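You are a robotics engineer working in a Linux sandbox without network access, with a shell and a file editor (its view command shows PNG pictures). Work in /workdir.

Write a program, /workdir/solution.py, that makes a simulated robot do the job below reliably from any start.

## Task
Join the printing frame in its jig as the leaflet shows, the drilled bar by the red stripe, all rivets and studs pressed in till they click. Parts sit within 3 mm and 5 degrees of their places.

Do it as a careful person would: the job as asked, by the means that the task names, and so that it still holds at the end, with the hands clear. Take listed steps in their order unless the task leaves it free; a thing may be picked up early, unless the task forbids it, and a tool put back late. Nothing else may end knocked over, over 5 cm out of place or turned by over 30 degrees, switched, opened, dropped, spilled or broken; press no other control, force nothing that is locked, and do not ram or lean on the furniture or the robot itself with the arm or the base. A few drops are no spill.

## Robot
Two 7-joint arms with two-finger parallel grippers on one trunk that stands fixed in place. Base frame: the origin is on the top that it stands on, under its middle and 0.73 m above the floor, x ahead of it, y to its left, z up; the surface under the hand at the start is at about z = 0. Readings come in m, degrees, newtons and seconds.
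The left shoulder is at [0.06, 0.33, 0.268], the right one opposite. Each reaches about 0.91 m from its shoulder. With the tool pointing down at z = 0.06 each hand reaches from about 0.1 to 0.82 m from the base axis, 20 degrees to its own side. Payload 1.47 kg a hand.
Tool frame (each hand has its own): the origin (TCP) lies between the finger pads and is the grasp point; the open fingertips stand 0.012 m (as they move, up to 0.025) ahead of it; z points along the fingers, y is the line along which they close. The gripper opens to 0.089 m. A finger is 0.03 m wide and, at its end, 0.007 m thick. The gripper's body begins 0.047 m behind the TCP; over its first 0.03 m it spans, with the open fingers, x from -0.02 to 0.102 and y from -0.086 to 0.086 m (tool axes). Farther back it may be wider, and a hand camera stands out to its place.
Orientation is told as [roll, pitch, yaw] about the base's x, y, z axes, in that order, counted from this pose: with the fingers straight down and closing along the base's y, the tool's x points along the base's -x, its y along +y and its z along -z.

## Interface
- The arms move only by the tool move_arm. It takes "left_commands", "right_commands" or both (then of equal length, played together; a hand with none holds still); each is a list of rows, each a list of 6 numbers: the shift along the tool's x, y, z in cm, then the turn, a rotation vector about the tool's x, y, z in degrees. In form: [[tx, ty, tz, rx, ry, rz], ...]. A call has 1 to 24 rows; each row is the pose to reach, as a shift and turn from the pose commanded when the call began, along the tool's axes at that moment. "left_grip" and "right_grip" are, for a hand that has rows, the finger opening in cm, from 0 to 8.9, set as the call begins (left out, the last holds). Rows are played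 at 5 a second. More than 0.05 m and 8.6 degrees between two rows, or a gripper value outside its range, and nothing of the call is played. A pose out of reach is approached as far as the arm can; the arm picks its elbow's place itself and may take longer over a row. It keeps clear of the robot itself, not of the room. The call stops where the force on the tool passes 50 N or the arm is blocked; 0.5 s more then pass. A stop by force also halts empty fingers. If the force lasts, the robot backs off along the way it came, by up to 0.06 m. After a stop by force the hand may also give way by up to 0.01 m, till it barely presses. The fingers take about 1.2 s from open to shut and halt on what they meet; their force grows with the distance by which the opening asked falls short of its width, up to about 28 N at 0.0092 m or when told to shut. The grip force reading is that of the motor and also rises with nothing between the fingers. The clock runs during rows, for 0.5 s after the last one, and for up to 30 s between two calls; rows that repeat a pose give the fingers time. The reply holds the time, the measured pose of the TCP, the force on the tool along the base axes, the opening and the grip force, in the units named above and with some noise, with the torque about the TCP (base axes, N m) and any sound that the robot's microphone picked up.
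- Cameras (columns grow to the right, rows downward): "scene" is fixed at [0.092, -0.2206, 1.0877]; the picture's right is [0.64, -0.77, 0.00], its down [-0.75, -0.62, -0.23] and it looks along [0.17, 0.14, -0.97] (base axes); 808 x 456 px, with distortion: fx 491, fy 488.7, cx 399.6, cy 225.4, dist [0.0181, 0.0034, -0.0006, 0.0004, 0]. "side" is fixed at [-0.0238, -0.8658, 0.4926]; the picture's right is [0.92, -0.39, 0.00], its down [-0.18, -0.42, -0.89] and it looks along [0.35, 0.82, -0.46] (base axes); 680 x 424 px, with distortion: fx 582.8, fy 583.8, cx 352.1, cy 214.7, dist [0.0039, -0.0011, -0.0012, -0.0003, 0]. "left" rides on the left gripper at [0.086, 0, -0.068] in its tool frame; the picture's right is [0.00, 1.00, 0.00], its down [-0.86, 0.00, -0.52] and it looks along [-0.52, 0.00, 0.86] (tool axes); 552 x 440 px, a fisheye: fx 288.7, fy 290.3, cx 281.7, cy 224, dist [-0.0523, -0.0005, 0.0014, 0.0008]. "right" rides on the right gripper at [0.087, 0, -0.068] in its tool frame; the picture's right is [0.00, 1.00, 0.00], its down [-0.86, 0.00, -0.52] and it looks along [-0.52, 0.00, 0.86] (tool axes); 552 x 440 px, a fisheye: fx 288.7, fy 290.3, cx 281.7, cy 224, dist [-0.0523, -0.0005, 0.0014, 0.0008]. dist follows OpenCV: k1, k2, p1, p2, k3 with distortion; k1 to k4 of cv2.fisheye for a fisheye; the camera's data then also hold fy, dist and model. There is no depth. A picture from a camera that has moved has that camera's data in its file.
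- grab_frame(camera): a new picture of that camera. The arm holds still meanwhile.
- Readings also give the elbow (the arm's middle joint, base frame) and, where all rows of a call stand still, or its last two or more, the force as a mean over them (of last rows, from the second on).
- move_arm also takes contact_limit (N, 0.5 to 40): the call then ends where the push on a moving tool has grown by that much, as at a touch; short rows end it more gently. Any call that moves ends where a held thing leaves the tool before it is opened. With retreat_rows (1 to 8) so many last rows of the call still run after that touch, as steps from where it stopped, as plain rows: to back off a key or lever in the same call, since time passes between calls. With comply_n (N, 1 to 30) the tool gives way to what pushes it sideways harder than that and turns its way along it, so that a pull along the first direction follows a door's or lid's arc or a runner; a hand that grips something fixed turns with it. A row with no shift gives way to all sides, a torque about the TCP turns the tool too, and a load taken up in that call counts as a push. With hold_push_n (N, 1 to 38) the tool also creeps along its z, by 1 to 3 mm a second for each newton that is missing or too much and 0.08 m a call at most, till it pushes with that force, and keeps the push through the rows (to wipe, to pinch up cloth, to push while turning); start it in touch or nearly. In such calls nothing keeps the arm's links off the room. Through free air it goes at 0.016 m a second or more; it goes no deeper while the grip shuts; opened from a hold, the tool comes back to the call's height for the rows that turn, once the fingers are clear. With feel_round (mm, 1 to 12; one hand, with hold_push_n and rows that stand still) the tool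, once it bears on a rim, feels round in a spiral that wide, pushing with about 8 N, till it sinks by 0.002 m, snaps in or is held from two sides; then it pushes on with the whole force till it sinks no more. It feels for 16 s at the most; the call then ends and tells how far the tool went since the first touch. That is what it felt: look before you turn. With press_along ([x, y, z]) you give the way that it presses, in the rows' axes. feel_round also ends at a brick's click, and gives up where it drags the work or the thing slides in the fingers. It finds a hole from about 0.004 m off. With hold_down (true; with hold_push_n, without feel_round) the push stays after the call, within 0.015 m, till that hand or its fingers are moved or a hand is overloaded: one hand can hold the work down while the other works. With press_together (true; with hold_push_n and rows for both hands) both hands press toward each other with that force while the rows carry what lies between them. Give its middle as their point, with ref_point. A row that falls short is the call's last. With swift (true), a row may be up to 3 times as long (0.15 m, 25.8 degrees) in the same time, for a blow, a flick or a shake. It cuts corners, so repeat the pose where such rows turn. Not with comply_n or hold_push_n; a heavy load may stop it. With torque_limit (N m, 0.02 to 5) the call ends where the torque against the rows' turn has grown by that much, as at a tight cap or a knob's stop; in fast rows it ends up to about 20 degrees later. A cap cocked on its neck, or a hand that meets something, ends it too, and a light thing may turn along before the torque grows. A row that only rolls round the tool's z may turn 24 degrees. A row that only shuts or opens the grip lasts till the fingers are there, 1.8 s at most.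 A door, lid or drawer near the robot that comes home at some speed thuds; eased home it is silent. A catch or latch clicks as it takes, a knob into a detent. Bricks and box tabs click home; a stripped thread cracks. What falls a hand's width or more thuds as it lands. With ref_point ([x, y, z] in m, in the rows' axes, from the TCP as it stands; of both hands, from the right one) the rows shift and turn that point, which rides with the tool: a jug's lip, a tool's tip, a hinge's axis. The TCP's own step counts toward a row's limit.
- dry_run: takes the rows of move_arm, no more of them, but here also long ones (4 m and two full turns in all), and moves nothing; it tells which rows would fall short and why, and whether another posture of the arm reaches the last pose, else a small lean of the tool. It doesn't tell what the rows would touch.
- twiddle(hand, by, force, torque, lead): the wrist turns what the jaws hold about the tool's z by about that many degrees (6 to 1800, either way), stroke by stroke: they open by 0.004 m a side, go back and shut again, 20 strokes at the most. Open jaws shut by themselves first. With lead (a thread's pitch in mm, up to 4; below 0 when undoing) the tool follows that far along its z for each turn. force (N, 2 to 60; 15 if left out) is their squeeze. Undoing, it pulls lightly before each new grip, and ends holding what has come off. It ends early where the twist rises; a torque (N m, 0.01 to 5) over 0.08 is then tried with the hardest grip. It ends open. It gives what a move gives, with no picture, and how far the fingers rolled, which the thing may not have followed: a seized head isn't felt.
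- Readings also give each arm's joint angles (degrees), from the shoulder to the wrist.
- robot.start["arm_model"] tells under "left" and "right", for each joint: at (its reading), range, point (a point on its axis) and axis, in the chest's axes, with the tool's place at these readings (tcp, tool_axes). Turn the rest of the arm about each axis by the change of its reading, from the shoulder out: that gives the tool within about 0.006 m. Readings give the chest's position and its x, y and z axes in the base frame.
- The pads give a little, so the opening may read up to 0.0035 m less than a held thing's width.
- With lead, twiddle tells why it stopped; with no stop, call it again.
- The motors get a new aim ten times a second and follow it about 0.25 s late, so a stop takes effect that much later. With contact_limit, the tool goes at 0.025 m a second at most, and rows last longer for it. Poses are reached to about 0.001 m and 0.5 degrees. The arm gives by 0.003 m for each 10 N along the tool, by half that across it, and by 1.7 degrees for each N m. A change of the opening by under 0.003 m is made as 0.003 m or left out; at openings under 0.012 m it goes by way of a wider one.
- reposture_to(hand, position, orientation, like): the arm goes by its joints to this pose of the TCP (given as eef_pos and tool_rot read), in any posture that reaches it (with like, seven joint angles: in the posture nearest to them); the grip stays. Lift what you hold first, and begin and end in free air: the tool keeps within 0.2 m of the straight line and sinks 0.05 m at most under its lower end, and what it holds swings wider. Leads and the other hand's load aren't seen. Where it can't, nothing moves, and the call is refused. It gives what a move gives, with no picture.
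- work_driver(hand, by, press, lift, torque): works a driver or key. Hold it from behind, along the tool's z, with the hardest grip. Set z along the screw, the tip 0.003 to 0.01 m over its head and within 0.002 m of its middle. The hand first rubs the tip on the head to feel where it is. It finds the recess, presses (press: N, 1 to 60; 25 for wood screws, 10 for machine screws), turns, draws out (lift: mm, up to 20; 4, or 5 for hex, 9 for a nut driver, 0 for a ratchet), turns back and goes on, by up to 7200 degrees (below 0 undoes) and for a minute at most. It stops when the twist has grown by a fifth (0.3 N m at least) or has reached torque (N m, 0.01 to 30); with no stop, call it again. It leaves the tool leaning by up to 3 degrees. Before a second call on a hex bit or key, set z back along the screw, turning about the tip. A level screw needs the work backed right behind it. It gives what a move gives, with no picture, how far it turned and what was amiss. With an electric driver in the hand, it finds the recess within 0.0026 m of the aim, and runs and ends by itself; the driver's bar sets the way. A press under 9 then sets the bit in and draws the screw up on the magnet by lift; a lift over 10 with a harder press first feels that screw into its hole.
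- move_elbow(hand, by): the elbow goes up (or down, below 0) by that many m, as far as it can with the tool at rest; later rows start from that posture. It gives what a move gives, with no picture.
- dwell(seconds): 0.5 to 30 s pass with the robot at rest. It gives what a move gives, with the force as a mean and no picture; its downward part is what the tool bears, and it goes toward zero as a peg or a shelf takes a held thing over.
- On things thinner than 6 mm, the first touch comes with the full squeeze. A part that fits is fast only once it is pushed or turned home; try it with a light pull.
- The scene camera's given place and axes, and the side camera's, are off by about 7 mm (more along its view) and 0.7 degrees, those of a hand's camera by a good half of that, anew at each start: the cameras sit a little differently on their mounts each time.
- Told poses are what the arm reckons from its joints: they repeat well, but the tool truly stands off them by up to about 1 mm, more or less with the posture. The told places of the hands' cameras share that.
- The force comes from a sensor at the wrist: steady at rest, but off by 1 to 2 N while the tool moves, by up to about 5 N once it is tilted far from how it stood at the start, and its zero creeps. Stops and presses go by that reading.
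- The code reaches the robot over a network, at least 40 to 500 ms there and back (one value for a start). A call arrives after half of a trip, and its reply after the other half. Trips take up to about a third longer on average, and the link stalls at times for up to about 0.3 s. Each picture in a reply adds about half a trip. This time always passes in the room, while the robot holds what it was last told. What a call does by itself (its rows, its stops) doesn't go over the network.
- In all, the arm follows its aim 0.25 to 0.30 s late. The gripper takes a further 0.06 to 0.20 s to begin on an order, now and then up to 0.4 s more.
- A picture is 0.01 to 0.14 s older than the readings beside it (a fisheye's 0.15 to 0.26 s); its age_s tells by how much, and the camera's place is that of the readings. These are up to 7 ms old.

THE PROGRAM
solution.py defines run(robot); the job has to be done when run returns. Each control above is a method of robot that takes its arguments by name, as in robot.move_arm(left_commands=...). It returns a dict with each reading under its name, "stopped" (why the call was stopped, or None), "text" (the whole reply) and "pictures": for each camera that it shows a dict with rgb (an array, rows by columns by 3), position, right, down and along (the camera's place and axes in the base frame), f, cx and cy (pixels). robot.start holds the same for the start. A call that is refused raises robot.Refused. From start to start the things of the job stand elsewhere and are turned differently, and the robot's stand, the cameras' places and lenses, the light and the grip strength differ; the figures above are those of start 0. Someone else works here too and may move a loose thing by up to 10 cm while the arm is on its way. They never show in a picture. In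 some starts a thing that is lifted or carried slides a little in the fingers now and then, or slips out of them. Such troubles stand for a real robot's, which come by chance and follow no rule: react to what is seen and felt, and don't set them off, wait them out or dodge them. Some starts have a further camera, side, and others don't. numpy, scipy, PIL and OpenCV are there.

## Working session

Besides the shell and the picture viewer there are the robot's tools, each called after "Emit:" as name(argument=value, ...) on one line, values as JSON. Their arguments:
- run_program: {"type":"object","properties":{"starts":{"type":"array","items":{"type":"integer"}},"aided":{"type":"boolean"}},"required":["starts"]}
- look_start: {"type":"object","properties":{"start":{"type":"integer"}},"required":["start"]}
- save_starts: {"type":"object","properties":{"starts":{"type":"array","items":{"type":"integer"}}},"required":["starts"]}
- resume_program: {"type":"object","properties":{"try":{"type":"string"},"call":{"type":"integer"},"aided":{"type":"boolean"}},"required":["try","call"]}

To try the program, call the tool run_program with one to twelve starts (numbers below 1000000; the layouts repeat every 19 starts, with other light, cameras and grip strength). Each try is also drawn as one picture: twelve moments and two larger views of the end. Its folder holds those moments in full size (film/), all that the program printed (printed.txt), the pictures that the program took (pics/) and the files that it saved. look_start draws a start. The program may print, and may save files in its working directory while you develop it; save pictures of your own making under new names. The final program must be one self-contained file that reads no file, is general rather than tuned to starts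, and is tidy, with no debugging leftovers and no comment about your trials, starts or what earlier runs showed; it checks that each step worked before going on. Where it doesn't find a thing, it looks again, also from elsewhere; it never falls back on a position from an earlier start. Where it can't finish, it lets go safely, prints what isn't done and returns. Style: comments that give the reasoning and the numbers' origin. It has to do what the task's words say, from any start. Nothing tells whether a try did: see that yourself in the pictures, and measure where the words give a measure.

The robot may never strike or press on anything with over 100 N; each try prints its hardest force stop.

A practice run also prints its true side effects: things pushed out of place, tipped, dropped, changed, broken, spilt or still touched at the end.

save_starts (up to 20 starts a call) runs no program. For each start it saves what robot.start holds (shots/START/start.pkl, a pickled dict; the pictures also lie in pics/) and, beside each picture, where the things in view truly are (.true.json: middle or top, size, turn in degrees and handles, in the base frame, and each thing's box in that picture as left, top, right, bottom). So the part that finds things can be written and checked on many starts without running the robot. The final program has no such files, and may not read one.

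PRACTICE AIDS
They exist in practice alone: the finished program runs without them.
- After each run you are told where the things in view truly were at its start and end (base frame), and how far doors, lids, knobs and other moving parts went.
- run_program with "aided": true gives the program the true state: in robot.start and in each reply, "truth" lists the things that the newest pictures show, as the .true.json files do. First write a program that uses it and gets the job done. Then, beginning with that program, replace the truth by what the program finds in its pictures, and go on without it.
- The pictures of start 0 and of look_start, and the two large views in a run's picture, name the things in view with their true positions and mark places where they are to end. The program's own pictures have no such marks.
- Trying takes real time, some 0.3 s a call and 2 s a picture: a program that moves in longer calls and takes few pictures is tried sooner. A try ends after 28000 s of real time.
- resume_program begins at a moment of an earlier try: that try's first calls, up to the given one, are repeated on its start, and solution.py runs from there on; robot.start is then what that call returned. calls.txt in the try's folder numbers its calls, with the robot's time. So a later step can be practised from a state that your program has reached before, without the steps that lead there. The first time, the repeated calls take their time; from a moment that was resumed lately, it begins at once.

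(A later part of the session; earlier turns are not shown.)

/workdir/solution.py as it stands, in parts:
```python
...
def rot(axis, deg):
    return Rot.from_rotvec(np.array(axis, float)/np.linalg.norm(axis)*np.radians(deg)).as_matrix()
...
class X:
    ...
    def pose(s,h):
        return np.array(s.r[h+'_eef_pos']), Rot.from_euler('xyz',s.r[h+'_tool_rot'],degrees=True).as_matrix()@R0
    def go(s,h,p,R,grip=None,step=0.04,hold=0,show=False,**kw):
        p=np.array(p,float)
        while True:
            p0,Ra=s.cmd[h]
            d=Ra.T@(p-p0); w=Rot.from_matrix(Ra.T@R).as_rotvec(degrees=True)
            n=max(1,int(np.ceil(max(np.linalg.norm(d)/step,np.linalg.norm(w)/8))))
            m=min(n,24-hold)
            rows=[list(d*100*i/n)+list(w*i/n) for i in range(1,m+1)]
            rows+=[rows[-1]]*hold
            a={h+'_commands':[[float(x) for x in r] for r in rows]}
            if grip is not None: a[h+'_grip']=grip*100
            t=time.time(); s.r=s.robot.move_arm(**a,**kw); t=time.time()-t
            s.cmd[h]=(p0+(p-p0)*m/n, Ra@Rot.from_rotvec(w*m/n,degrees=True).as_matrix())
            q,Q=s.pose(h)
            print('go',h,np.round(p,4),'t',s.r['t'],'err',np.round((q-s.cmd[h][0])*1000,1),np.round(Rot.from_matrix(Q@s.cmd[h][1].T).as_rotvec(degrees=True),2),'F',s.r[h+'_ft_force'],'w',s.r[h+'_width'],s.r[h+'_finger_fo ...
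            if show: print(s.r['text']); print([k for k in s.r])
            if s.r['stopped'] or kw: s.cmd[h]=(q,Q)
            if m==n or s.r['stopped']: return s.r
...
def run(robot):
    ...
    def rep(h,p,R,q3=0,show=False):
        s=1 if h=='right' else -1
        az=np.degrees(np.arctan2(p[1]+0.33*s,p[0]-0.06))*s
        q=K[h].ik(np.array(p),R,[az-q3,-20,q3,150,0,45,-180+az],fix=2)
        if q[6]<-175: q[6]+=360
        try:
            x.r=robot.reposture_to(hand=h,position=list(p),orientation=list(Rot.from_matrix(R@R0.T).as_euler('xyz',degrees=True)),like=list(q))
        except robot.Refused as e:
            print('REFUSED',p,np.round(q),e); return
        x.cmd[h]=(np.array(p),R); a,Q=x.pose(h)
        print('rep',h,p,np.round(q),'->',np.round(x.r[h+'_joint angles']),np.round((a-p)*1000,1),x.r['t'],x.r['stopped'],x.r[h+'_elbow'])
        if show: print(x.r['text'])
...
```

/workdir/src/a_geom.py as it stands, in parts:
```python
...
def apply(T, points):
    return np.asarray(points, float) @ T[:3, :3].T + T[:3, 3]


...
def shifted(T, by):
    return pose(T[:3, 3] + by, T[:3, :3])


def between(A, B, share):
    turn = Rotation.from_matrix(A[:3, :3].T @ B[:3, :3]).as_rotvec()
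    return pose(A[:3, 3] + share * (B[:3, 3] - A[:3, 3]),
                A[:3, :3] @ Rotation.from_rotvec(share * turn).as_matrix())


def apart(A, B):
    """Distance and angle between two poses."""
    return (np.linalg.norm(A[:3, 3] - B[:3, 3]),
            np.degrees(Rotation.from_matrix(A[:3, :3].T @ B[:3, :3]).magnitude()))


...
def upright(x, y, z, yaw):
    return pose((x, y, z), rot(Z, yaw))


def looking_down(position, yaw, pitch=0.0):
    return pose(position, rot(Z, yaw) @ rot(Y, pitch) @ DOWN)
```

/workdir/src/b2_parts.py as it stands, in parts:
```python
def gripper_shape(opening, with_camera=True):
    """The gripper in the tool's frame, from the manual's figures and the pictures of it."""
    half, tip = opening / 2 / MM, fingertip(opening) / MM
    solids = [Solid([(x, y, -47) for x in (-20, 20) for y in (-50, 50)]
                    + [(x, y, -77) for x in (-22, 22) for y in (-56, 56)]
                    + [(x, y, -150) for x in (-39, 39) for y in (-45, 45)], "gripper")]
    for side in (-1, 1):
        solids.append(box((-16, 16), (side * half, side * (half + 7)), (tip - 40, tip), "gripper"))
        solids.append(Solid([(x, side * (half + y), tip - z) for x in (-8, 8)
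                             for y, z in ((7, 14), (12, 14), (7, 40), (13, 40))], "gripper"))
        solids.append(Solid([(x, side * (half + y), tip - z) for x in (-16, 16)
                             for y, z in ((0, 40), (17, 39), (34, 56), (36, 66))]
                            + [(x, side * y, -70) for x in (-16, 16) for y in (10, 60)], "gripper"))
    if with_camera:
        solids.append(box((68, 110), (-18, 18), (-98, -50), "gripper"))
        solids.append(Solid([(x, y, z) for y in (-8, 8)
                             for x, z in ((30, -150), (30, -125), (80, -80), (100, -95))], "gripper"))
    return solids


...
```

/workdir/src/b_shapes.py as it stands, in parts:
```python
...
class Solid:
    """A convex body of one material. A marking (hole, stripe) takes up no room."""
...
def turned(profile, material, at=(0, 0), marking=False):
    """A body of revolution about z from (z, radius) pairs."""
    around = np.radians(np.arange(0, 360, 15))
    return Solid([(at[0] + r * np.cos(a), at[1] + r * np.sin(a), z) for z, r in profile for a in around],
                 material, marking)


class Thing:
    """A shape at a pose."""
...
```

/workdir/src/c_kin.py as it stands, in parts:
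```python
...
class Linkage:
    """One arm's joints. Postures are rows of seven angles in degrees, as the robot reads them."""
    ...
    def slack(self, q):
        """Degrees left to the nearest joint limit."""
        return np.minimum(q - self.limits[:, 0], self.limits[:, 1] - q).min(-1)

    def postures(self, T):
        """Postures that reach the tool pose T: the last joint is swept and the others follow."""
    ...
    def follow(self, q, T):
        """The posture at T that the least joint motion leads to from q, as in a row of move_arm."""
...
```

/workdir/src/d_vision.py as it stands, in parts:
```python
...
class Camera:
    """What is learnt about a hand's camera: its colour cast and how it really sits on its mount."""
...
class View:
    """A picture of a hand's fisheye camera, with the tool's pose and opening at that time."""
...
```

View /workdir/v/a.png

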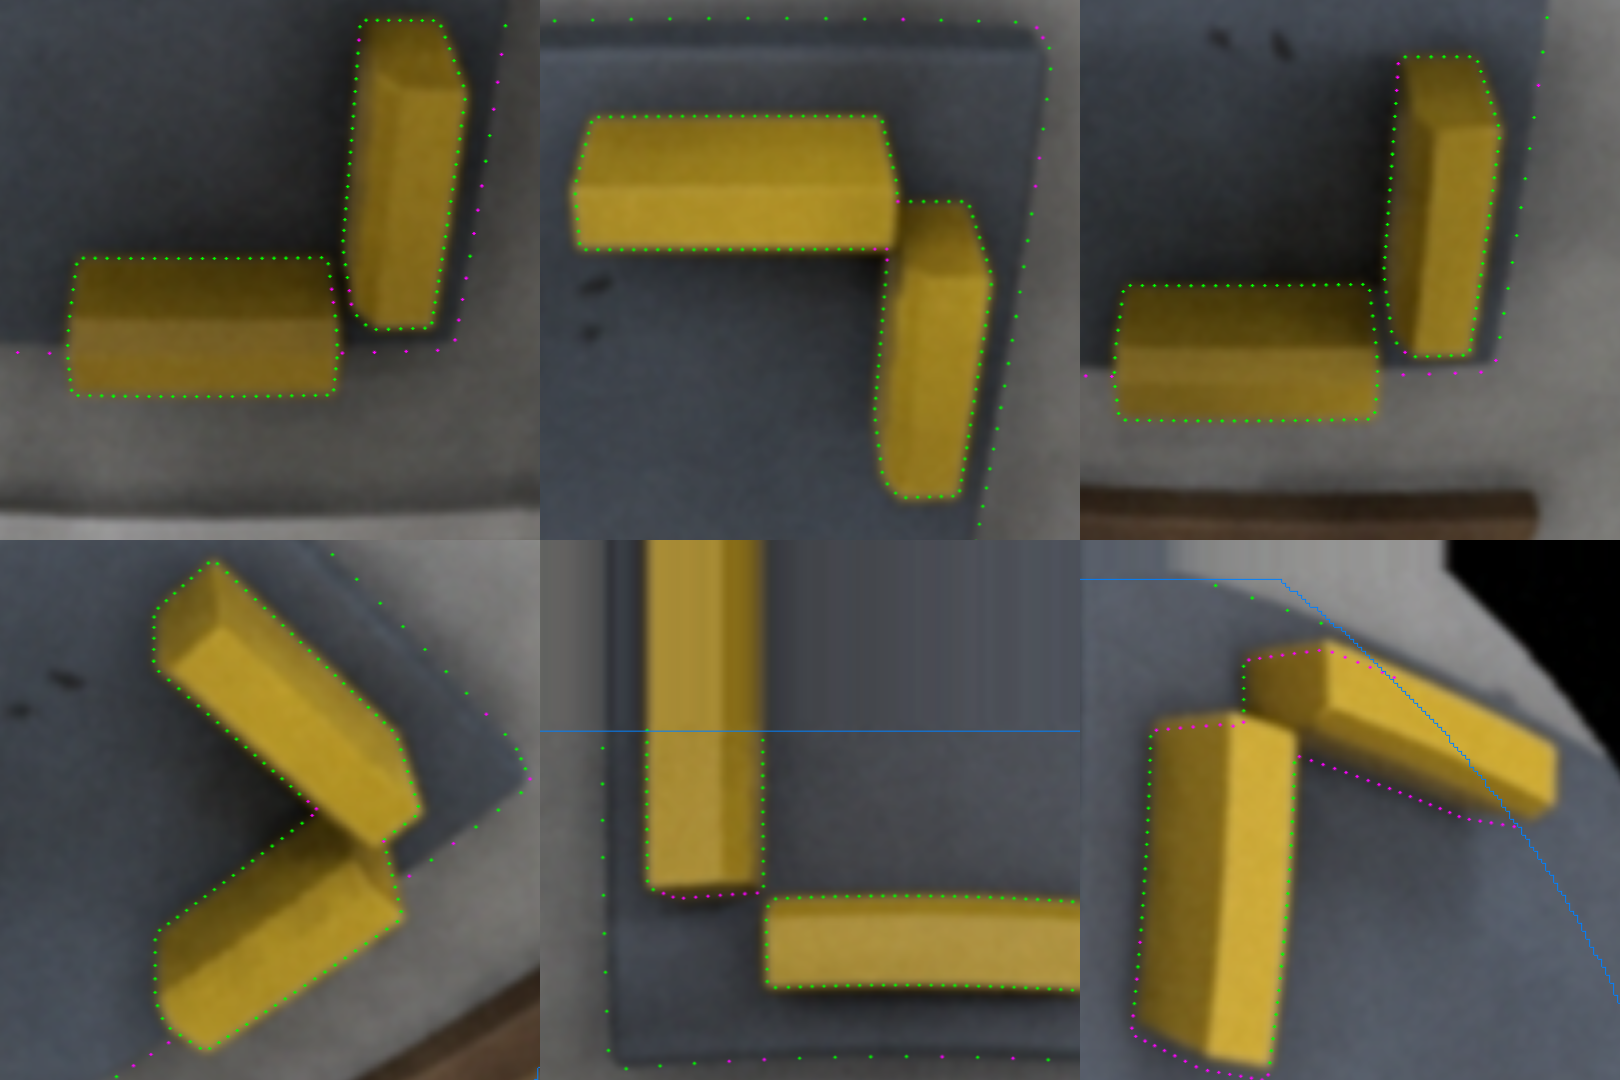

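```bash
cd /workdir; cat > src/e_room.py <<'EOF'


# ---------------------------------------------------------------------------
# The room, and moving in it
# ---------------------------------------------------------------------------

class Trouble(Exception):
    """A step that didn't work out; the job looks again and tries anew."""


# The table stands in a corner. With the robot's stand at its nearest, the walls are 0.55 m to
# the left and 0.75 m ahead. A camera's pole leans back from between the arms, whose own
# columns are 0.1 m thick on feet of 0.13 m.
FIXTURES = Thing("fixtures", [
    box((-900, 900), (540, 900), (-100, 1200), "room"),
    box((740, 900), (-900, 900), (-100, 1200), "room"),
    box((-120, 90), (-50, 50), (0, 120), "room"),
    box((-700, 50), (-40, 40), (0, 1200), "room"),
    *(turned([(0, 68), (215, 50)], "room", (60, y)) for y in (-330, 330))], np.eye(4))

WRIST_BALLS = LINK_BALLS[:, 0] >= 4
OUTER_BALLS = LINK_BALLS[:, 0] >= 2
UPPER_BALLS = LINK_BALLS[:, 0] <= 2
LINK_MARGIN = 8 * MM


def skin(solids, spacing):
    """Points along the edges of solids."""
    points = []
    for solid in solids:
        if not solid.marking:
            points.append(solid.corners)
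            for a, b in solid.corners[solid.edges[:, :2]]:
                count = int(np.linalg.norm(b - a) / spacing)
                points.append(a + np.linspace(0, 1, count + 2)[1:-1, None] * (b - a))
    return np.vstack(points)


class Hand:
    """The room that a gripper takes up at some opening, with what it holds, in the tool's frame."""

    def __init__(self, opening, load=None):
        shape = gripper_shape(opening)
        self.thing = Thing("gripper", shape, np.eye(4))
        fingers, body = skin(shape[1:3] + shape[4:6], 6 * MM), skin(shape[:1] + shape[3::3] + shape[7:], 25 * MM)
        held = np.zeros((0, 3)) if load is None else apply(load.T, skin(load.solids, 20 * MM))
        self.points = np.vstack([fingers, body, held])
        # The body is known less well than the fingers, and is given 4 mm more.
        self.pads = np.r_[np.zeros(len(fingers)), np.full(len(body), 4 * MM), np.zeros(len(held))]


def room_around(points, pads, things, far=0.06):
    """Free room round each stack of points (..., n, 3), as far as `far`."""
    flat, pad = points.reshape(-1, 3), np.broadcast_to(pads, points.shape[:-1]).ravel()
    gap = np.full(len(flat), far)
    for thing in things:
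        corners = thing.corners()
        beyond = np.maximum(corners.min(0) - flat, flat - corners.max(0)).max(1)
        near = beyond - pad < far
        if near.any():
            gap[near] = np.minimum(gap[near], np.maximum(thing.gap(flat[near]), beyond[near]) - pad[near])
    return gap.reshape(points.shape[:-1]).min(-1)


def room_between(points, pads, balls, radii, far=0.06):
    """Free room between each stack of points (m, n, 3) and each stack of balls (m or 1, k, 3)."""
    squared = ((points ** 2).sum(2)[:, :, None] + (balls ** 2).sum(2)[:, None]
               - 2 * points @ np.swapaxes(balls, 1, 2))
    return np.minimum((np.sqrt(np.maximum(squared, 0)) - radii - np.reshape(pads, (-1, 1))).min((1, 2)), far)


def hand_room(T, hand, things):
    """Free room round a hand at the tool pose T: to the table and the things."""
    points = apply(T, hand.points)
    room = min((points[:, 2] - hand.pads).min(), room_around(points, hand.pads, [FIXTURES, *things]))
    # Small things could stand between those points, so they are also tried against the solids.
    for thing in things:
        if thing.kind in PINS and np.linalg.norm(thing.position - T[:3, 3]) < 0.25:
            room = min(room, hand.thing.at(T).gap(thing.corners()).min())
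    return room


class Arm:
    """One arm: its readings, its camera, and moves that are checked against the known things."""

    def __init__(self, robot, name, scene):
        self.robot, self.name, self.scene = robot, name, scene
        self.linkage = Linkage(robot.start, name)
        self.side = 1 if name == "left" else -1
        self.other = None
        self.load = None  # the held thing, at its pose in the tool's frame
        self.read(robot.start)
        picture = robot.start["pictures"][name]
        self.camera = Camera(picture["rgb"])
        self.first_view = View(self.camera, picture, self.T, self.opening)
        self.told_mount = inv(self.T) @ self.first_view.told

    def read(self, reply):
        name = self.name
        axes = Rotation.from_euler("xyz", reply[name + "_tool_rot"], degrees=True).as_matrix() @ DOWN
        self.T = pose(reply[name + "_eef_pos"], axes)
        self.q = np.array(reply[name + "_joint angles"], float)
        self.opening = max(0.0, reply[name + "_width"])
        self.squeeze = reply[name + "_finger_force"]
        self.force = np.array(reply[name + "_ft_force"], float)
        self.reply = reply

    def call(self, control, **arguments):
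        reply = getattr(self.robot, control)(**arguments)
        self.read(reply)
        self.other.read(reply)
        return reply

    def look(self):
        picture = self.robot.grab_frame(camera=self.name)["pictures"][self.name]
        view = View(self.camera, picture, self.T, self.opening)
        view.tool = view.told @ inv(self.told_mount)  # finer than the reading, which is rounded
        return view

    def hand(self):
        return Hand(self.opening, self.load)

    # -- planning

    def link_room(self, postures, hand, things):
        """Free room round the links, and between the hand and both arms, for each posture."""
        balls, radii = self.linkage.balls(postures), LINK_BALLS[:, 4]
        tools = self.linkage.tools(postures)
        points = hand.points[::4] @ np.swapaxes(tools[:, :3, :3], 1, 2) + tools[:, None, :3, 3]
        pads, padded = hand.pads[::4], radii + LINK_MARGIN
        other_balls = self.other.linkage.balls(self.other.q)
        other_hand = apply(self.other.T, Hand(self.other.opening).points[::4])[None]
        return np.min([
            (balls[..., 2] - padded).min(1),
            room_around(balls[:, OUTER_BALLS][:, 2:], padded[OUTER_BALLS][2:], [FIXTURES, *things]),
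            room_between(balls[:, WRIST_BALLS], radii[WRIST_BALLS], balls[:, UPPER_BALLS], radii[UPPER_BALLS]),
            room_between(points, pads, balls[:, ~WRIST_BALLS], radii[~WRIST_BALLS]),
            room_between(balls, padded, other_balls, padded),
            room_between(points, pads, other_balls, padded),
            room_between(other_hand, 0, balls, padded)], axis=0)

    def path_room(self, postures, hand, things):
        """Free room round the whole arm at each posture of a path."""
        tools = self.linkage.tools(postures)
        points = hand.points[::2] @ np.swapaxes(tools[:, :3, :3], 1, 2) + tools[:, None, :3, 3]
        other_hand = Hand(self.other.opening).thing.at(self.other.T)
        return np.min([(points[..., 2] - hand.pads[::2]).min(1),
                       room_around(points, hand.pads[::2], [FIXTURES, other_hand, *things]),
                       self.link_room(postures, hand, things)], axis=0)

    def strain(self, postures):
        """How awkward postures are. Plain ones, far from the limits, are the most predictable."""
        q = np.atleast_2d(postures)
        twisted = (q[:, 0] / 120) ** 2 + (q[:, 2] / 70) ** 2 + (q[:, 4] / 120) ** 2
        return twisted + (np.maximum(25 - self.linkage.slack(q), 0) / 15) ** 2

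    def choose(self, poses, hand, things, start=None):
        """Postures for tool poses that are to follow one another by straight moves, and their cost.

        The last pose is the tight one: the posture is chosen there, and followed backward.
        """
        candidates = self.linkage.postures(poses[-1])
        candidates = candidates[self.linkage.slack(candidates) > 3]
        if not len(candidates):
            return None
        start = self.q if start is None else start
        cost = self.strain(candidates) + np.abs(candidates - start).max(1) / 200
        order = np.argsort(cost)[:160]
        candidates, cost = candidates[order], cost[order]
        room = self.link_room(candidates, hand, things)
        cost = cost + 2 * (np.maximum(0.03 - room, 0) / 0.03) ** 2
        for k in [k for k in np.argsort(cost) if room[k] > 0][:12:3]:
            chain = [candidates[k]]
            for T in poses[-2::-1]:
                q = self.linkage.follow(chain[0], T)
                if q is None or self.linkage.slack(q) < 3 or self.link_room(q, hand, things)[0] < 0:
                    break
                chain.insert(0, q)
            else:
                return chain, cost[k]
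        return None

    def route(self, goal, things):
        """Postures to pass on the way to the goal, so that moves by the joints touch nothing."""
        hand = self.hand()
        ends = self.path_room(np.array([self.q, goal]), hand, things)

        def open_way(a, b):
            share = np.linspace(0, 1, int(np.abs(b - a).max() / 4) + 3)
            path = a + share[:, None] * (b - a)
            # 20 mm of room are asked for, less only near an end that has less itself.
            need = np.min([np.full(len(path), 0.02)]
                          + [room - 2 * MM + 0.0005 * np.abs(path - end).max(1)
                             for room, end in zip(ends, (self.q, goal))], axis=0)
            return (self.path_room(path, hand, things) >= need).all()

        def raised(q, by):
            return self.linkage.follow(q, shifted(self.linkage.tools(q)[0], by * Z))

        if open_way(self.q, goal):
            return [goal]
        for height in (0.05, 0.1, 0.17):
            way = [self.q, raised(self.q, height), raised(goal, height), goal]
            if all(q is not None and self.linkage.slack(q) > 2 for q in way[1:3]):
                if all(open_way(a, b) for a, b in zip(way, way[1:])):
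                    return way[1:]
        # Failing that, two trees of postures grow from both ends till they meet.
        random = np.random.default_rng(0)
        trees = [[[self.q]], [[goal]]]
        for attempt in range(400):
            aim = self.q + random.random() * (goal - self.q) + random.normal(0, 10 + attempt / 8, 7)
            if self.linkage.slack(aim) < 5 or self.path_room(aim[None], hand, things)[0] < 0.03:
                continue
            reached = []
            for tree in trees:
                branch = min(tree, key=lambda way: np.abs(way[-1] - aim).sum())
                if open_way(branch[-1], aim):
                    tree.append(branch + [aim])
                    reached.append(tree[-1])
            if len(reached) == 2:
                return reached[0][1:] + reached[1][-2::-1]
        raise Trouble("the %s arm finds no free way" % self.name)

    # -- moving

    def swing(self, goal, splits=3):
        """One move by the joints. The robot refuses wide arcs, so those are cut in two."""
        T = self.linkage.tools(goal)[0]
        try:
            reply = self.call("reposture_to", hand=self.name, position=T[:3, 3].tolist(), like=goal.tolist(),
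                              orientation=Rotation.from_matrix(T[:3, :3] @ DOWN).as_euler("xyz", True).tolist())
        except self.robot.Refused as refusal:
            if not splits:
                raise Trouble("a move of the %s arm is refused: %s" % (self.name, refusal))
            self.swing((self.q + goal) / 2, splits - 1)
            return self.swing(goal, splits - 1)
        if reply["stopped"]:
            raise Trouble("the %s arm was stopped: %s" % (self.name, reply["stopped"]))

    def travel(self, goal, things=None):
        if np.abs(goal - self.q).max() > 0.5:
            for q in self.route(goal, self.scene.things() if things is None else things):
                self.swing(q)

    def travel_to(self, T):
        choice = self.choose([T], self.hand(), self.scene.things())
        if choice is None:
            raise Trouble("the %s arm can't reach %s" % (self.name, np.round(T[:3, 3], 2)))
        self.travel(choice[0][0])

    def line(self, T, stride=0.025, opening=None, rest=0, **options):
        """A straight move of the tool in rows `stride` long. Returns why it stopped, if it did."""
        start = self.T
        distance, turn = apart(start, T)
        count = int(np.clip(np.ceil(distance / stride), 1, 24 - rest))
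        count = max(count, int(np.ceil(max(distance / 0.045, turn / 6))))
        rows = []
        for k in range(1, count + 1):
            local = inv(start) @ between(start, T, k / count)
            rows.append([*(100 * local[:3, 3]), *Rotation.from_matrix(local[:3, :3]).as_rotvec(degrees=True)])
        arguments = {self.name + "_commands": np.array(rows + rows[-1:] * rest).tolist(), **options}
        if opening is not None:
            arguments[self.name + "_grip"] = 100 * opening
        return self.call("move_arm", **arguments)["stopped"]

    def set_opening(self, opening):
        self.line(self.T, opening=opening)
EOF
cat >> src/b2_parts.py <<'EOF'


PINS = {"rivet": None, "stud": None}
EOF
cat > dev/rec.py <<'EOF'


import pickle as _pk, time as _tm
class Recorder:
    """Development only: logs calls and keeps the pictures."""
    def __init__(s, robot, quiet=False):
        s.r=robot; s.start=robot.start; s.Refused=robot.Refused; s.log=[]; s.n=0; s.last=robot.start; s.t0=_tm.time(); s.lines=[]; s.quiet=quiet
    def say(s,*a):
        s.lines.append(' '.join(str(x) for x in a))
        if not s.quiet: print(*a)
    def __getattr__(s, name):
        def f(**kw):
            try: r=getattr(s.r,name)(**kw)
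            except s.Refused as e:
                s.say('  [refused %s: %s]'%(name,e)); raise
            s.n+=1
            if name=='grab_frame':
                c=kw['camera']; p=dict(r['pictures'][c]); p['rgb']=cv2.imencode('.png',p['rgb'])[1]
                s.log.append(dict(n=s.n,cam=c,pic=p,truth=r.get('truth'),read={k:v for k,v in s.last.items() if k not in('pictures','text','truth','arm_model')}))
                s.say('  [%d picture %d %s]'%(s.n,len(s.log)-1,c))
            elif 'left_eef_pos' in r:
                s.last=r; h=kw.get('hand') or ('left' if 'left_commands' in kw else 'right')
                extra=[l for l in r['text'].split('\n') if not re.match(r'(t:|left_|right_|chest|left joints|right joints)',l)]
                opt={k:(np.round(v,2).tolist()) for k,v in kw.items() if k not in('hand','position','orientation','left_commands','right_commands','like')}
                dq=' dq=%.0f'%np.abs(np.array(kw['like'])-r[h+'_joint angles']).max() if 'like' in kw else ''
                s.say('  [%d %s %s t=%.0f/%.0f p=%s r=%s F=%s w=%.1f/%.0f q=%s%s %s %s]'%(s.n,name[:4],h[0],r['t'],_tm.time()-s.t0,np.round(np.array(r[h+'_eef_pos'])*1000,1).tolist(),r[h+'_tool_rot'],r[h+'_ft_force'],r[h+'_width']*1000,r[h+'_finger_force'],np.round(r[h+'_joint angles']).astype(int).tolist(),dq,opt or '',' | '.join(extra)))
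            return r
        return f
    def save(s):
        _pk.dump(dict(start=s.start,log=s.log),open('log.pkl','wb')); open('trace.txt','w').write('\n'.join(s.lines)+'\n')
EOF
cat >> dev/base.py <<'EOF'
def load(run):
    D=pickle.load(open(glob.glob(f'/workdir/runs/{run}*/log.pkl')[0],'rb')); st=D['start']
    C={h:Camera(st['pictures'][h]['rgb']) for h in ('left','right')}; V=[]
    def tool(r,h): return pose(r[h+'_eef_pos'],Rotation.from_euler('xyz',r[h+'_tool_rot'],degrees=True).as_matrix()@DOWN)
    M={h:inv(tool(st,h))@View(C[h],st['pictures'][h],None,0).told for h in C}
    for l in D['log']:
        h=l['cam']; p=dict(l['pic']); p['rgb']=cv2.imdecode(p['rgb'],1)
        if h not in C: V.append(p); continue
        v=View(C[h],p,None,l['read'][h+'_width']); v.tool=v.told@inv(M[h]); v.hand=h; v.truth=l['truth']; v.read=l['read']; v.n=l['n']; V.append(v)
    return st,C,V
EOF
cat > dev/e3.py <<'EOF'


class Sc:
    def __init__(s,t): s.t=t
    def things(s): return s.t
def truth_things(start):
    out=[]
    for t in start['truth']:
        sx,sy,sz=np.array(t['size'])*500; T=upright(*t['centre'],t['yaw'])
        if 'leaflet' in t['name']: out.append(Thing('leaflet',[Solid([(x,y,z) for x in(-sx,sx) for y,z in((-sy,-sz),(sy,-sz),(sy,sz),(sy-70,sz))],'paper')],T))
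        else: out.append(Thing(t['name'],[box((-sx,sx),(-sy,sy),(-sz,sz),'x')],T))
    return out
def aim_at(arm,P,yaw,pitch,d,below=-8):
    R=rot(Z,yaw)@rot(Y,pitch)@DOWN; cam=R@arm.told_mount[:3,:3]
    ray=cam@np.array([0,np.sin(np.radians(below)),np.cos(np.radians(below))])
    return pose(np.array(P)-d*ray-R@arm.told_mount[:3,3],R)
def run(robot):
    robot=Recorder(robot)
    try: go(robot)
    finally: robot.save()
def go(robot):
    sc=Sc(truth_things(robot.start)); tr={t['name']:t for t in robot.start['truth']}
    L,R=Arm(robot,'left',sc),Arm(robot,'right',sc); L.other,R.other=R,L
    J=np.array(tr['frame jig']['centre'])*[1,1,0]
    def shot(a,T):
        try:
            if hand_room(T,a.hand(),sc.things())<0.015: print('tight'); return
            a.travel_to(T); a.look()
        except Trouble as e: print('T',e)
    R.travel_to(looking_down((0.32,-0.50,0.25),-60))
    for a in (L,R):
        for yaw,pitch,d in ((0,20,0.33),(-80,20,0.3),(-170,0,0.3),(80,20,0.3),(40,-20,0.3),(-40,45,0.3)):
            shot(a,aim_at(a,J,yaw*a.side,pitch,d))
        a.set_opening(0.026); a.look(); a.set_opening(0.0); a.look()
        for P in (J+[0,0.03*a.side,0],np.array([0.14,0.17*a.side,0])):
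            T=looking_down(P+[0,0,0.1],-60*a.side); a.travel_to(T); a.line(shifted(T,-0.055*Z))
            for k in range(3):
                print('  precise',np.round((a.T[:3,3]-P-[0,0,0.045])*1000,1)); a.line(shifted(T,-0.055*Z))
            a.line(shifted(T,-0.08*Z),stride=0.0012,contact_limit=3); a.line(a.T,rest=2)
            a.line(T)
        a.set_opening(0.088)
        if a is L:
            B=np.array([0.32,0.28,0.02])
            for P,yaw,pitch,d in ((B,0,20,0.36),(B,-90,20,0.33),(B,90,20,0.33),(B+[0.08,0.05,0],-90,10,0.22),(B+[-0.05,0.05,0],-90,10,0.22),(B+[0.06,-0.03,0],-150,10,0.22)): shot(a,aim_at(a,P,yaw,pitch,d))
            a.travel_to(looking_down((0.33,0.33,0.3),-60))
        else:
            B=np.array(tr['rivet board']['centre'])
            for yaw,pitch,d in ((0,20,0.36),(90,20,0.33),(-90,20,0.33)): shot(a,aim_at(a,B,yaw,pitch,d))
            ps=[t for t in robot.start['truth'] if 'push' in t['name']][:3]+[t for t in robot.start['truth'] if 'stud' in t['name']][:1]
            for t in ps:
                for yaw,pitch in ((20,-10),(100,0),(180,-15)): shot(a,aim_at(a,t['centre'],yaw,pitch,0.19))
EOF
cat src/[a-y]*.py dev/rec.py dev/e3.py > solution.py; python3 -c "
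exec(open('dev/base.py').read())
exec(open('dev/e3.py').read())
st=pickle.load(open('shots/0/start.pkl','rb')); st['truth']=json.load(open('shots/0/pics/000_scene.true.json'))['things']
class Rb: start=st
sc=Sc(truth_things(st)); L,R=Arm(Rb,'left',sc),Arm(Rb,'right',sc); L.other,R.other=R,L
print(len(L.hand().points))
for T in (looking_down((0.241,0.417,0.045),-20),looking_down((0.241,0.417,0.045),160),looking_down((0.257,0.434,0.04),180),looking_down((0.2,0.1,0.045),0),looking_down((0.2,0.1,0.045),90)):
    t=time.time(); c=L.choose([shifted(T,0.08*Z),T],Hand(0.05),sc.things()); print(c,time.time()-t)
    if c: t=time.time(); print(L.route(c[0][0],sc.things()),time.time()-t)
"
```

```text
336
None 0.03487801551818848
None 0.03197336196899414
([array([-39.4857, -46.8588,  13.8742, 172.4048,  12.4492,  54.2535, -37.2465]), array([-38.7312, -26.3521,  16.4713, 177.9387,  15.3775,  28.3344, -37.5   ])], np.float64(2.8665691505013418)) 0.021000385284423828
[array([-39.4857, -46.8588,  13.8742, 172.4048,  12.4492,  54.2535, -37.2465])] 0.025719881057739258
([array([  47.1771,  -33.2014,   12.5302,  164.3767,    9.119 ,   48.5564, -128.3526]), array([  46.3863,  -16.0431,   14.7238,  169.1607,    9.0045,   26.6653, -127.5   ])], np.float64(1.2434014160134665)) 0.019805431365966797
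[array([  47.1771,  -33.2014,   12.5302,  164.3767,    9.119 ,   48.5564, -128.3526])] 0.02196192741394043
([array([ 41.8055, -33.962 ,  18.3589, 164.2189,  13.4493,  49.1596, -41.6933]), array([ 40.5793, -16.5172,  21.7056, 169.0204,  13.3838,  27.0165, -40.5   ])], np.float64(1.4759106567118285)) 0.020395755767822266
[array([ 41.8055, -33.962 ,  18.3589, 164.2189,  13.4493,  49.1596, -41.6933])] 0.024453401565551758
```

```bash
cd /workdir && ls -la . src dev runs && wc -l src/* dev/* && cat src/a_geom.py src/b_shapes.py src/b2_parts.py
```

```text
.:
total 80
drwxr-xr-x  9 agent agent  4096 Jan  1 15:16 .
drwxr-xr-x 22 root  root   4096 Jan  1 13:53 ..
drwxr-xr-x  2 agent agent  4096 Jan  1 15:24 dev
drwxr-xr-x  2 agent agent  4096 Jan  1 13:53 pics
drwxr-xr-x  5 agent agent  4096 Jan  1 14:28 runs
drwxr-xr-x 36 agent agent  4096 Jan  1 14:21 shots
-rw-r--r--  1 agent agent 44236 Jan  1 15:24 solution.py
drwxr-xr-x  2 agent agent  4096 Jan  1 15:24 src
drwxr-xr-x  3 agent agent  4096 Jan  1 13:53 start0
drwxr-xr-x  2 agent agent  4096 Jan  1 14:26 v

dev:
total 52
drwxr-xr-x 2 agent agent 4096 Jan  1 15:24 .
drwxr-xr-x 9 agent agent 4096 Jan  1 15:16 ..
-rw-r--r-- 1 agent agent 4007 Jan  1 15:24 base.py
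-rw-r--r-- 1 agent agent 1559 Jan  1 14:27 cam.py
-rw-r--r-- 1 agent agent 1750 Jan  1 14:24 e1.py
-rw-r--r-- 1 agent agent 2075 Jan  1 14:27 e2.py
-rw-r--r-- 1 agent agent 2720 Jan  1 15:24 e3.py
-rw-r--r-- 1 agent agent 1246 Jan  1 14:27 kin.py
-rw-r--r-- 1 agent agent 2024 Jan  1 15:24 rec.py
-rw-r--r-- 1 agent agent  884 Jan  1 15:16 t1.py
-rw-r--r-- 1 agent agent 2114 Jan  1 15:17 t2.py
-rw-r--r-- 1 agent agent  941 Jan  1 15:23 t3.py
-rw-r--r-- 1 agent agent 2263 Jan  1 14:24 xlib.py

runs:
total 20
drwxr-xr-x 5 agent agent 4096 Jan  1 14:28 .
drwxr-xr-x 9 agent agent 4096 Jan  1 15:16 ..
drwxr-xr-x 3 agent agent 4096 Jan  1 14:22 003_start15
drwxr-xr-x 4 agent agent 4096 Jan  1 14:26 004_start0
drwxr-xr-x 4 agent agent 4096 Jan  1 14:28 005_start7

src:
total 60
drwxr-xr-x 2 agent agent  4096 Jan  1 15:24 .
drwxr-xr-x 9 agent agent  4096 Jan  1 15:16 ..
-rw-r--r-- 1 agent agent  2181 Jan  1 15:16 a_geom.py
-rw-r--r-- 1 agent agent  1945 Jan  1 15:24 b2_parts.py
-rw-r--r-- 1 agent agent  3209 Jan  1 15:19 b_shapes.py
-rw-r--r-- 1 agent agent  6165 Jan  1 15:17 c_kin.py
-rw-r--r-- 1 agent agent 13109 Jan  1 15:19 d_vision.py
-rw-r--r-- 1 agent agent 12883 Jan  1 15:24 e_room.py
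   82 src/a_geom.py
   33 src/b2_parts.py
   74 src/b_shapes.py
  125 src/c_kin.py
  261 src/d_vision.py
  267 src/e_room.py
   59 dev/base.py
   31 dev/cam.py
   32 dev/e1.py
   37 dev/e2.py
   51 dev/e3.py
   23 dev/kin.py
   30 dev/rec.py
   13 dev/t1.py
   30 dev/t2.py
   11 dev/t3.py
   38 dev/xlib.py
 1197 total
import itertools
import re

import cv2
import numpy as np
from scipy.optimize import least_squares
from scipy.spatial import ConvexHull
from scipy.spatial.transform import Rotation

MM = 0.001
X, Y, Z = np.eye(3)
DOWN = np.diag([-1.0, 1.0, -1.0])  # tool axes at roll = pitch = yaw = 0


# ---------------------------------------------------------------------------
# Poses: 4 x 4 matrices in the base frame, in metres and degrees
# ---------------------------------------------------------------------------

def unit(v):
    return v / np.linalg.norm(v, axis=-1, keepdims=True)


def rot(axis, degrees):
    return Rotation.from_rotvec(unit(np.asarray(axis, float)) * np.radians(degrees)).as_matrix()


def pose(position=(0, 0, 0), axes=np.eye(3)):
    T = np.eye(4)
    T[:3, :3], T[:3, 3] = axes, position
    return T


def inv(T):
    return pose(-T[:3, :3].T @ T[:3, 3], T[:3, :3].T)


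def apply(T, points):
    return np.asarray(points, float) @ T[:3, :3].T + T[:3, 3]


def nudge(twist):
    """The pose for a shift (m) and a rotation vector (rad)."""
    return pose(twist[:3], Rotation.from_rotvec(twist[3:]).as_matrix())


def shifted(T, by):
    return pose(T[:3, 3] + by, T[:3, :3])


def between(A, B, share):
    turn = Rotation.from_matrix(A[:3, :3].T @ B[:3, :3]).as_rotvec()
    return pose(A[:3, 3] + share * (B[:3, 3] - A[:3, 3]),
                A[:3, :3] @ Rotation.from_rotvec(share * turn).as_matrix())


def apart(A, B):
    """Distance and angle between two poses."""
    return (np.linalg.norm(A[:3, 3] - B[:3, 3]),
            np.degrees(Rotation.from_matrix(A[:3, :3].T @ B[:3, :3]).magnitude()))


def angle(a, b):
    return np.degrees(np.arccos(np.clip(unit(a) @ unit(b), -1, 1)))


def heading(v):
    return np.degrees(np.arctan2(v[1], v[0]))


def axes_from(z, y):
    """Right-handed axes with this z, and with y as near to the given one as may be."""
    z = unit(np.asarray(z, float))
    x = unit(np.cross(y, z))
    return np.column_stack([x, np.cross(z, x), z])


def upright(x, y, z, yaw):
    return pose((x, y, z), rot(Z, yaw))


def looking_down(position, yaw, pitch=0.0):
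    return pose(position, rot(Z, yaw) @ rot(Y, pitch) @ DOWN)


# ---------------------------------------------------------------------------
# Shapes: every thing is a few convex solids
# ---------------------------------------------------------------------------

class Solid:
    """A convex body of one material. A marking (hole, stripe) takes up no room."""

    def __init__(self, corners_mm, material, marking=False):
        self.corners, self.material, self.marking = np.array(corners_mm, float) * MM, material, marking
        hull = ConvexHull(self.corners)
        _, first, face = np.unique(np.round(hull.equations, 6) + 0.0, axis=0,
                                   return_index=True, return_inverse=True)
        self.planes, face = hull.equations[first], face.ravel()
        # An edge: its two corners and the two faces that meet in it.
        self.edges = np.array([(*np.delete(triangle, k), face[i], face[other])
                               for i, triangle in enumerate(hull.simplices)
                               for k, other in enumerate(hull.neighbors[i]) if face[i] < face[other]])
        self.middle = self.corners.mean(0)
        self.radius = np.linalg.norm(self.corners - self.middle, axis=1).max()

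    def entry(self, origin, rays):
        """How far each ray runs till it enters the solid; infinite where it misses."""
        result = np.full(len(rays), np.inf)
        offset = self.middle - origin
        near = offset @ offset - (rays @ offset) ** 2 < self.radius ** 2
        if near.any():
            slope = rays[near] @ self.planes[:, :3].T
            t = -(self.planes[:, :3] @ origin + self.planes[:, 3]) / np.where(slope == 0, 1e-12, slope)
            enter, leave = np.where(slope < 0, t, 0).max(1), np.where(slope >= 0, t, np.inf).min(1)
            result[near] = np.where(enter < leave, enter, np.inf)
        return result

    def gap(self, points):
        """Distance from the solid, negative inside; beside its edges somewhat too small."""
        return (points @ self.planes[:, :3].T + self.planes[:, 3]).max(-1)


def box(xs, ys, zs, material, marking=False):
    return Solid(list(itertools.product(xs, ys, zs)), material, marking)


def turned(profile, material, at=(0, 0), marking=False):
    """A body of revolution about z from (z, radius) pairs."""
    around = np.radians(np.arange(0, 360, 15))
    return Solid([(at[0] + r * np.cos(a), at[1] + r * np.sin(a), z) for z, r in profile for a in around],
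                 material, marking)


class Thing:
    """A shape at a pose."""

    def __init__(self, kind, solids, T):
        self.kind, self.solids, self.T = kind, solids, T

    @property
    def position(self):
        return self.T[:3, 3]

    def at(self, T):
        return Thing(self.kind, self.solids, T)

    def corners(self):
        return apply(self.T, np.vstack([solid.corners for solid in self.solids if not solid.marking]))

    def gap(self, points):
        local = apply(inv(self.T), points)
        return np.min([solid.gap(local) for solid in self.solids if not solid.marking], axis=0)


def fingertip(opening):
    """How far the fingertips stand ahead of the TCP: they swing on links 55 mm long."""
    return np.sqrt(0.055 ** 2 - (opening / 2 - 0.009) ** 2) - 0.0299


def gripper_shape(opening, with_camera=True):
    """The gripper in the tool's frame, from the manual's figures and the pictures of it."""
    half, tip = opening / 2 / MM, fingertip(opening) / MM
    solids = [Solid([(x, y, -47) for x in (-20, 20) for y in (-50, 50)]
                    + [(x, y, -77) for x in (-22, 22) for y in (-56, 56)]
                    + [(x, y, -150) for x in (-39, 39) for y in (-45, 45)], "gripper")]
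    for side in (-1, 1):
        solids.append(box((-16, 16), (side * half, side * (half + 7)), (tip - 40, tip), "gripper"))
        solids.append(Solid([(x, side * (half + y), tip - z) for x in (-8, 8)
                             for y, z in ((7, 14), (12, 14), (7, 40), (13, 40))], "gripper"))
        solids.append(Solid([(x, side * (half + y), tip - z) for x in (-16, 16)
                             for y, z in ((0, 40), (17, 39), (34, 56), (36, 66))]
                            + [(x, side * y, -70) for x in (-16, 16) for y in (10, 60)], "gripper"))
    if with_camera:
        solids.append(box((68, 110), (-18, 18), (-98, -50), "gripper"))
        solids.append(Solid([(x, y, z) for y in (-8, 8)
                             for x, z in ((30, -150), (30, -125), (80, -80), (100, -95))], "gripper"))
    return solids


def jig_shape(plate=6, c=1.0, thick=10, a0=90, a1=130, b0=65, b1=105, cw=3, ch=6, top=30, sx=60, s0=109, s1=119, px=150, py=125):
    solids = [box((-px, px), (-py, py), (0, plate), "plate"),
              box((-sx, sx), (s0, s1), (plate, plate + 0.3), "red", True)]
    section = [(0, plate), (thick, plate), (thick, top), (cw, top), (0, top - ch)]
    for i, j in itertools.product((-1, 1), repeat=2):
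        solids.append(Solid([(i * x, j * (105 + c + y), z) for x in (a0, a1) for y, z in section], "yellow"))
        solids.append(Solid([(i * (130 + c + x), j * y, z) for y in (b0, b1) for x, z in section], "yellow"))
    return solids


PINS = {"rivet": None, "stud": None}
```

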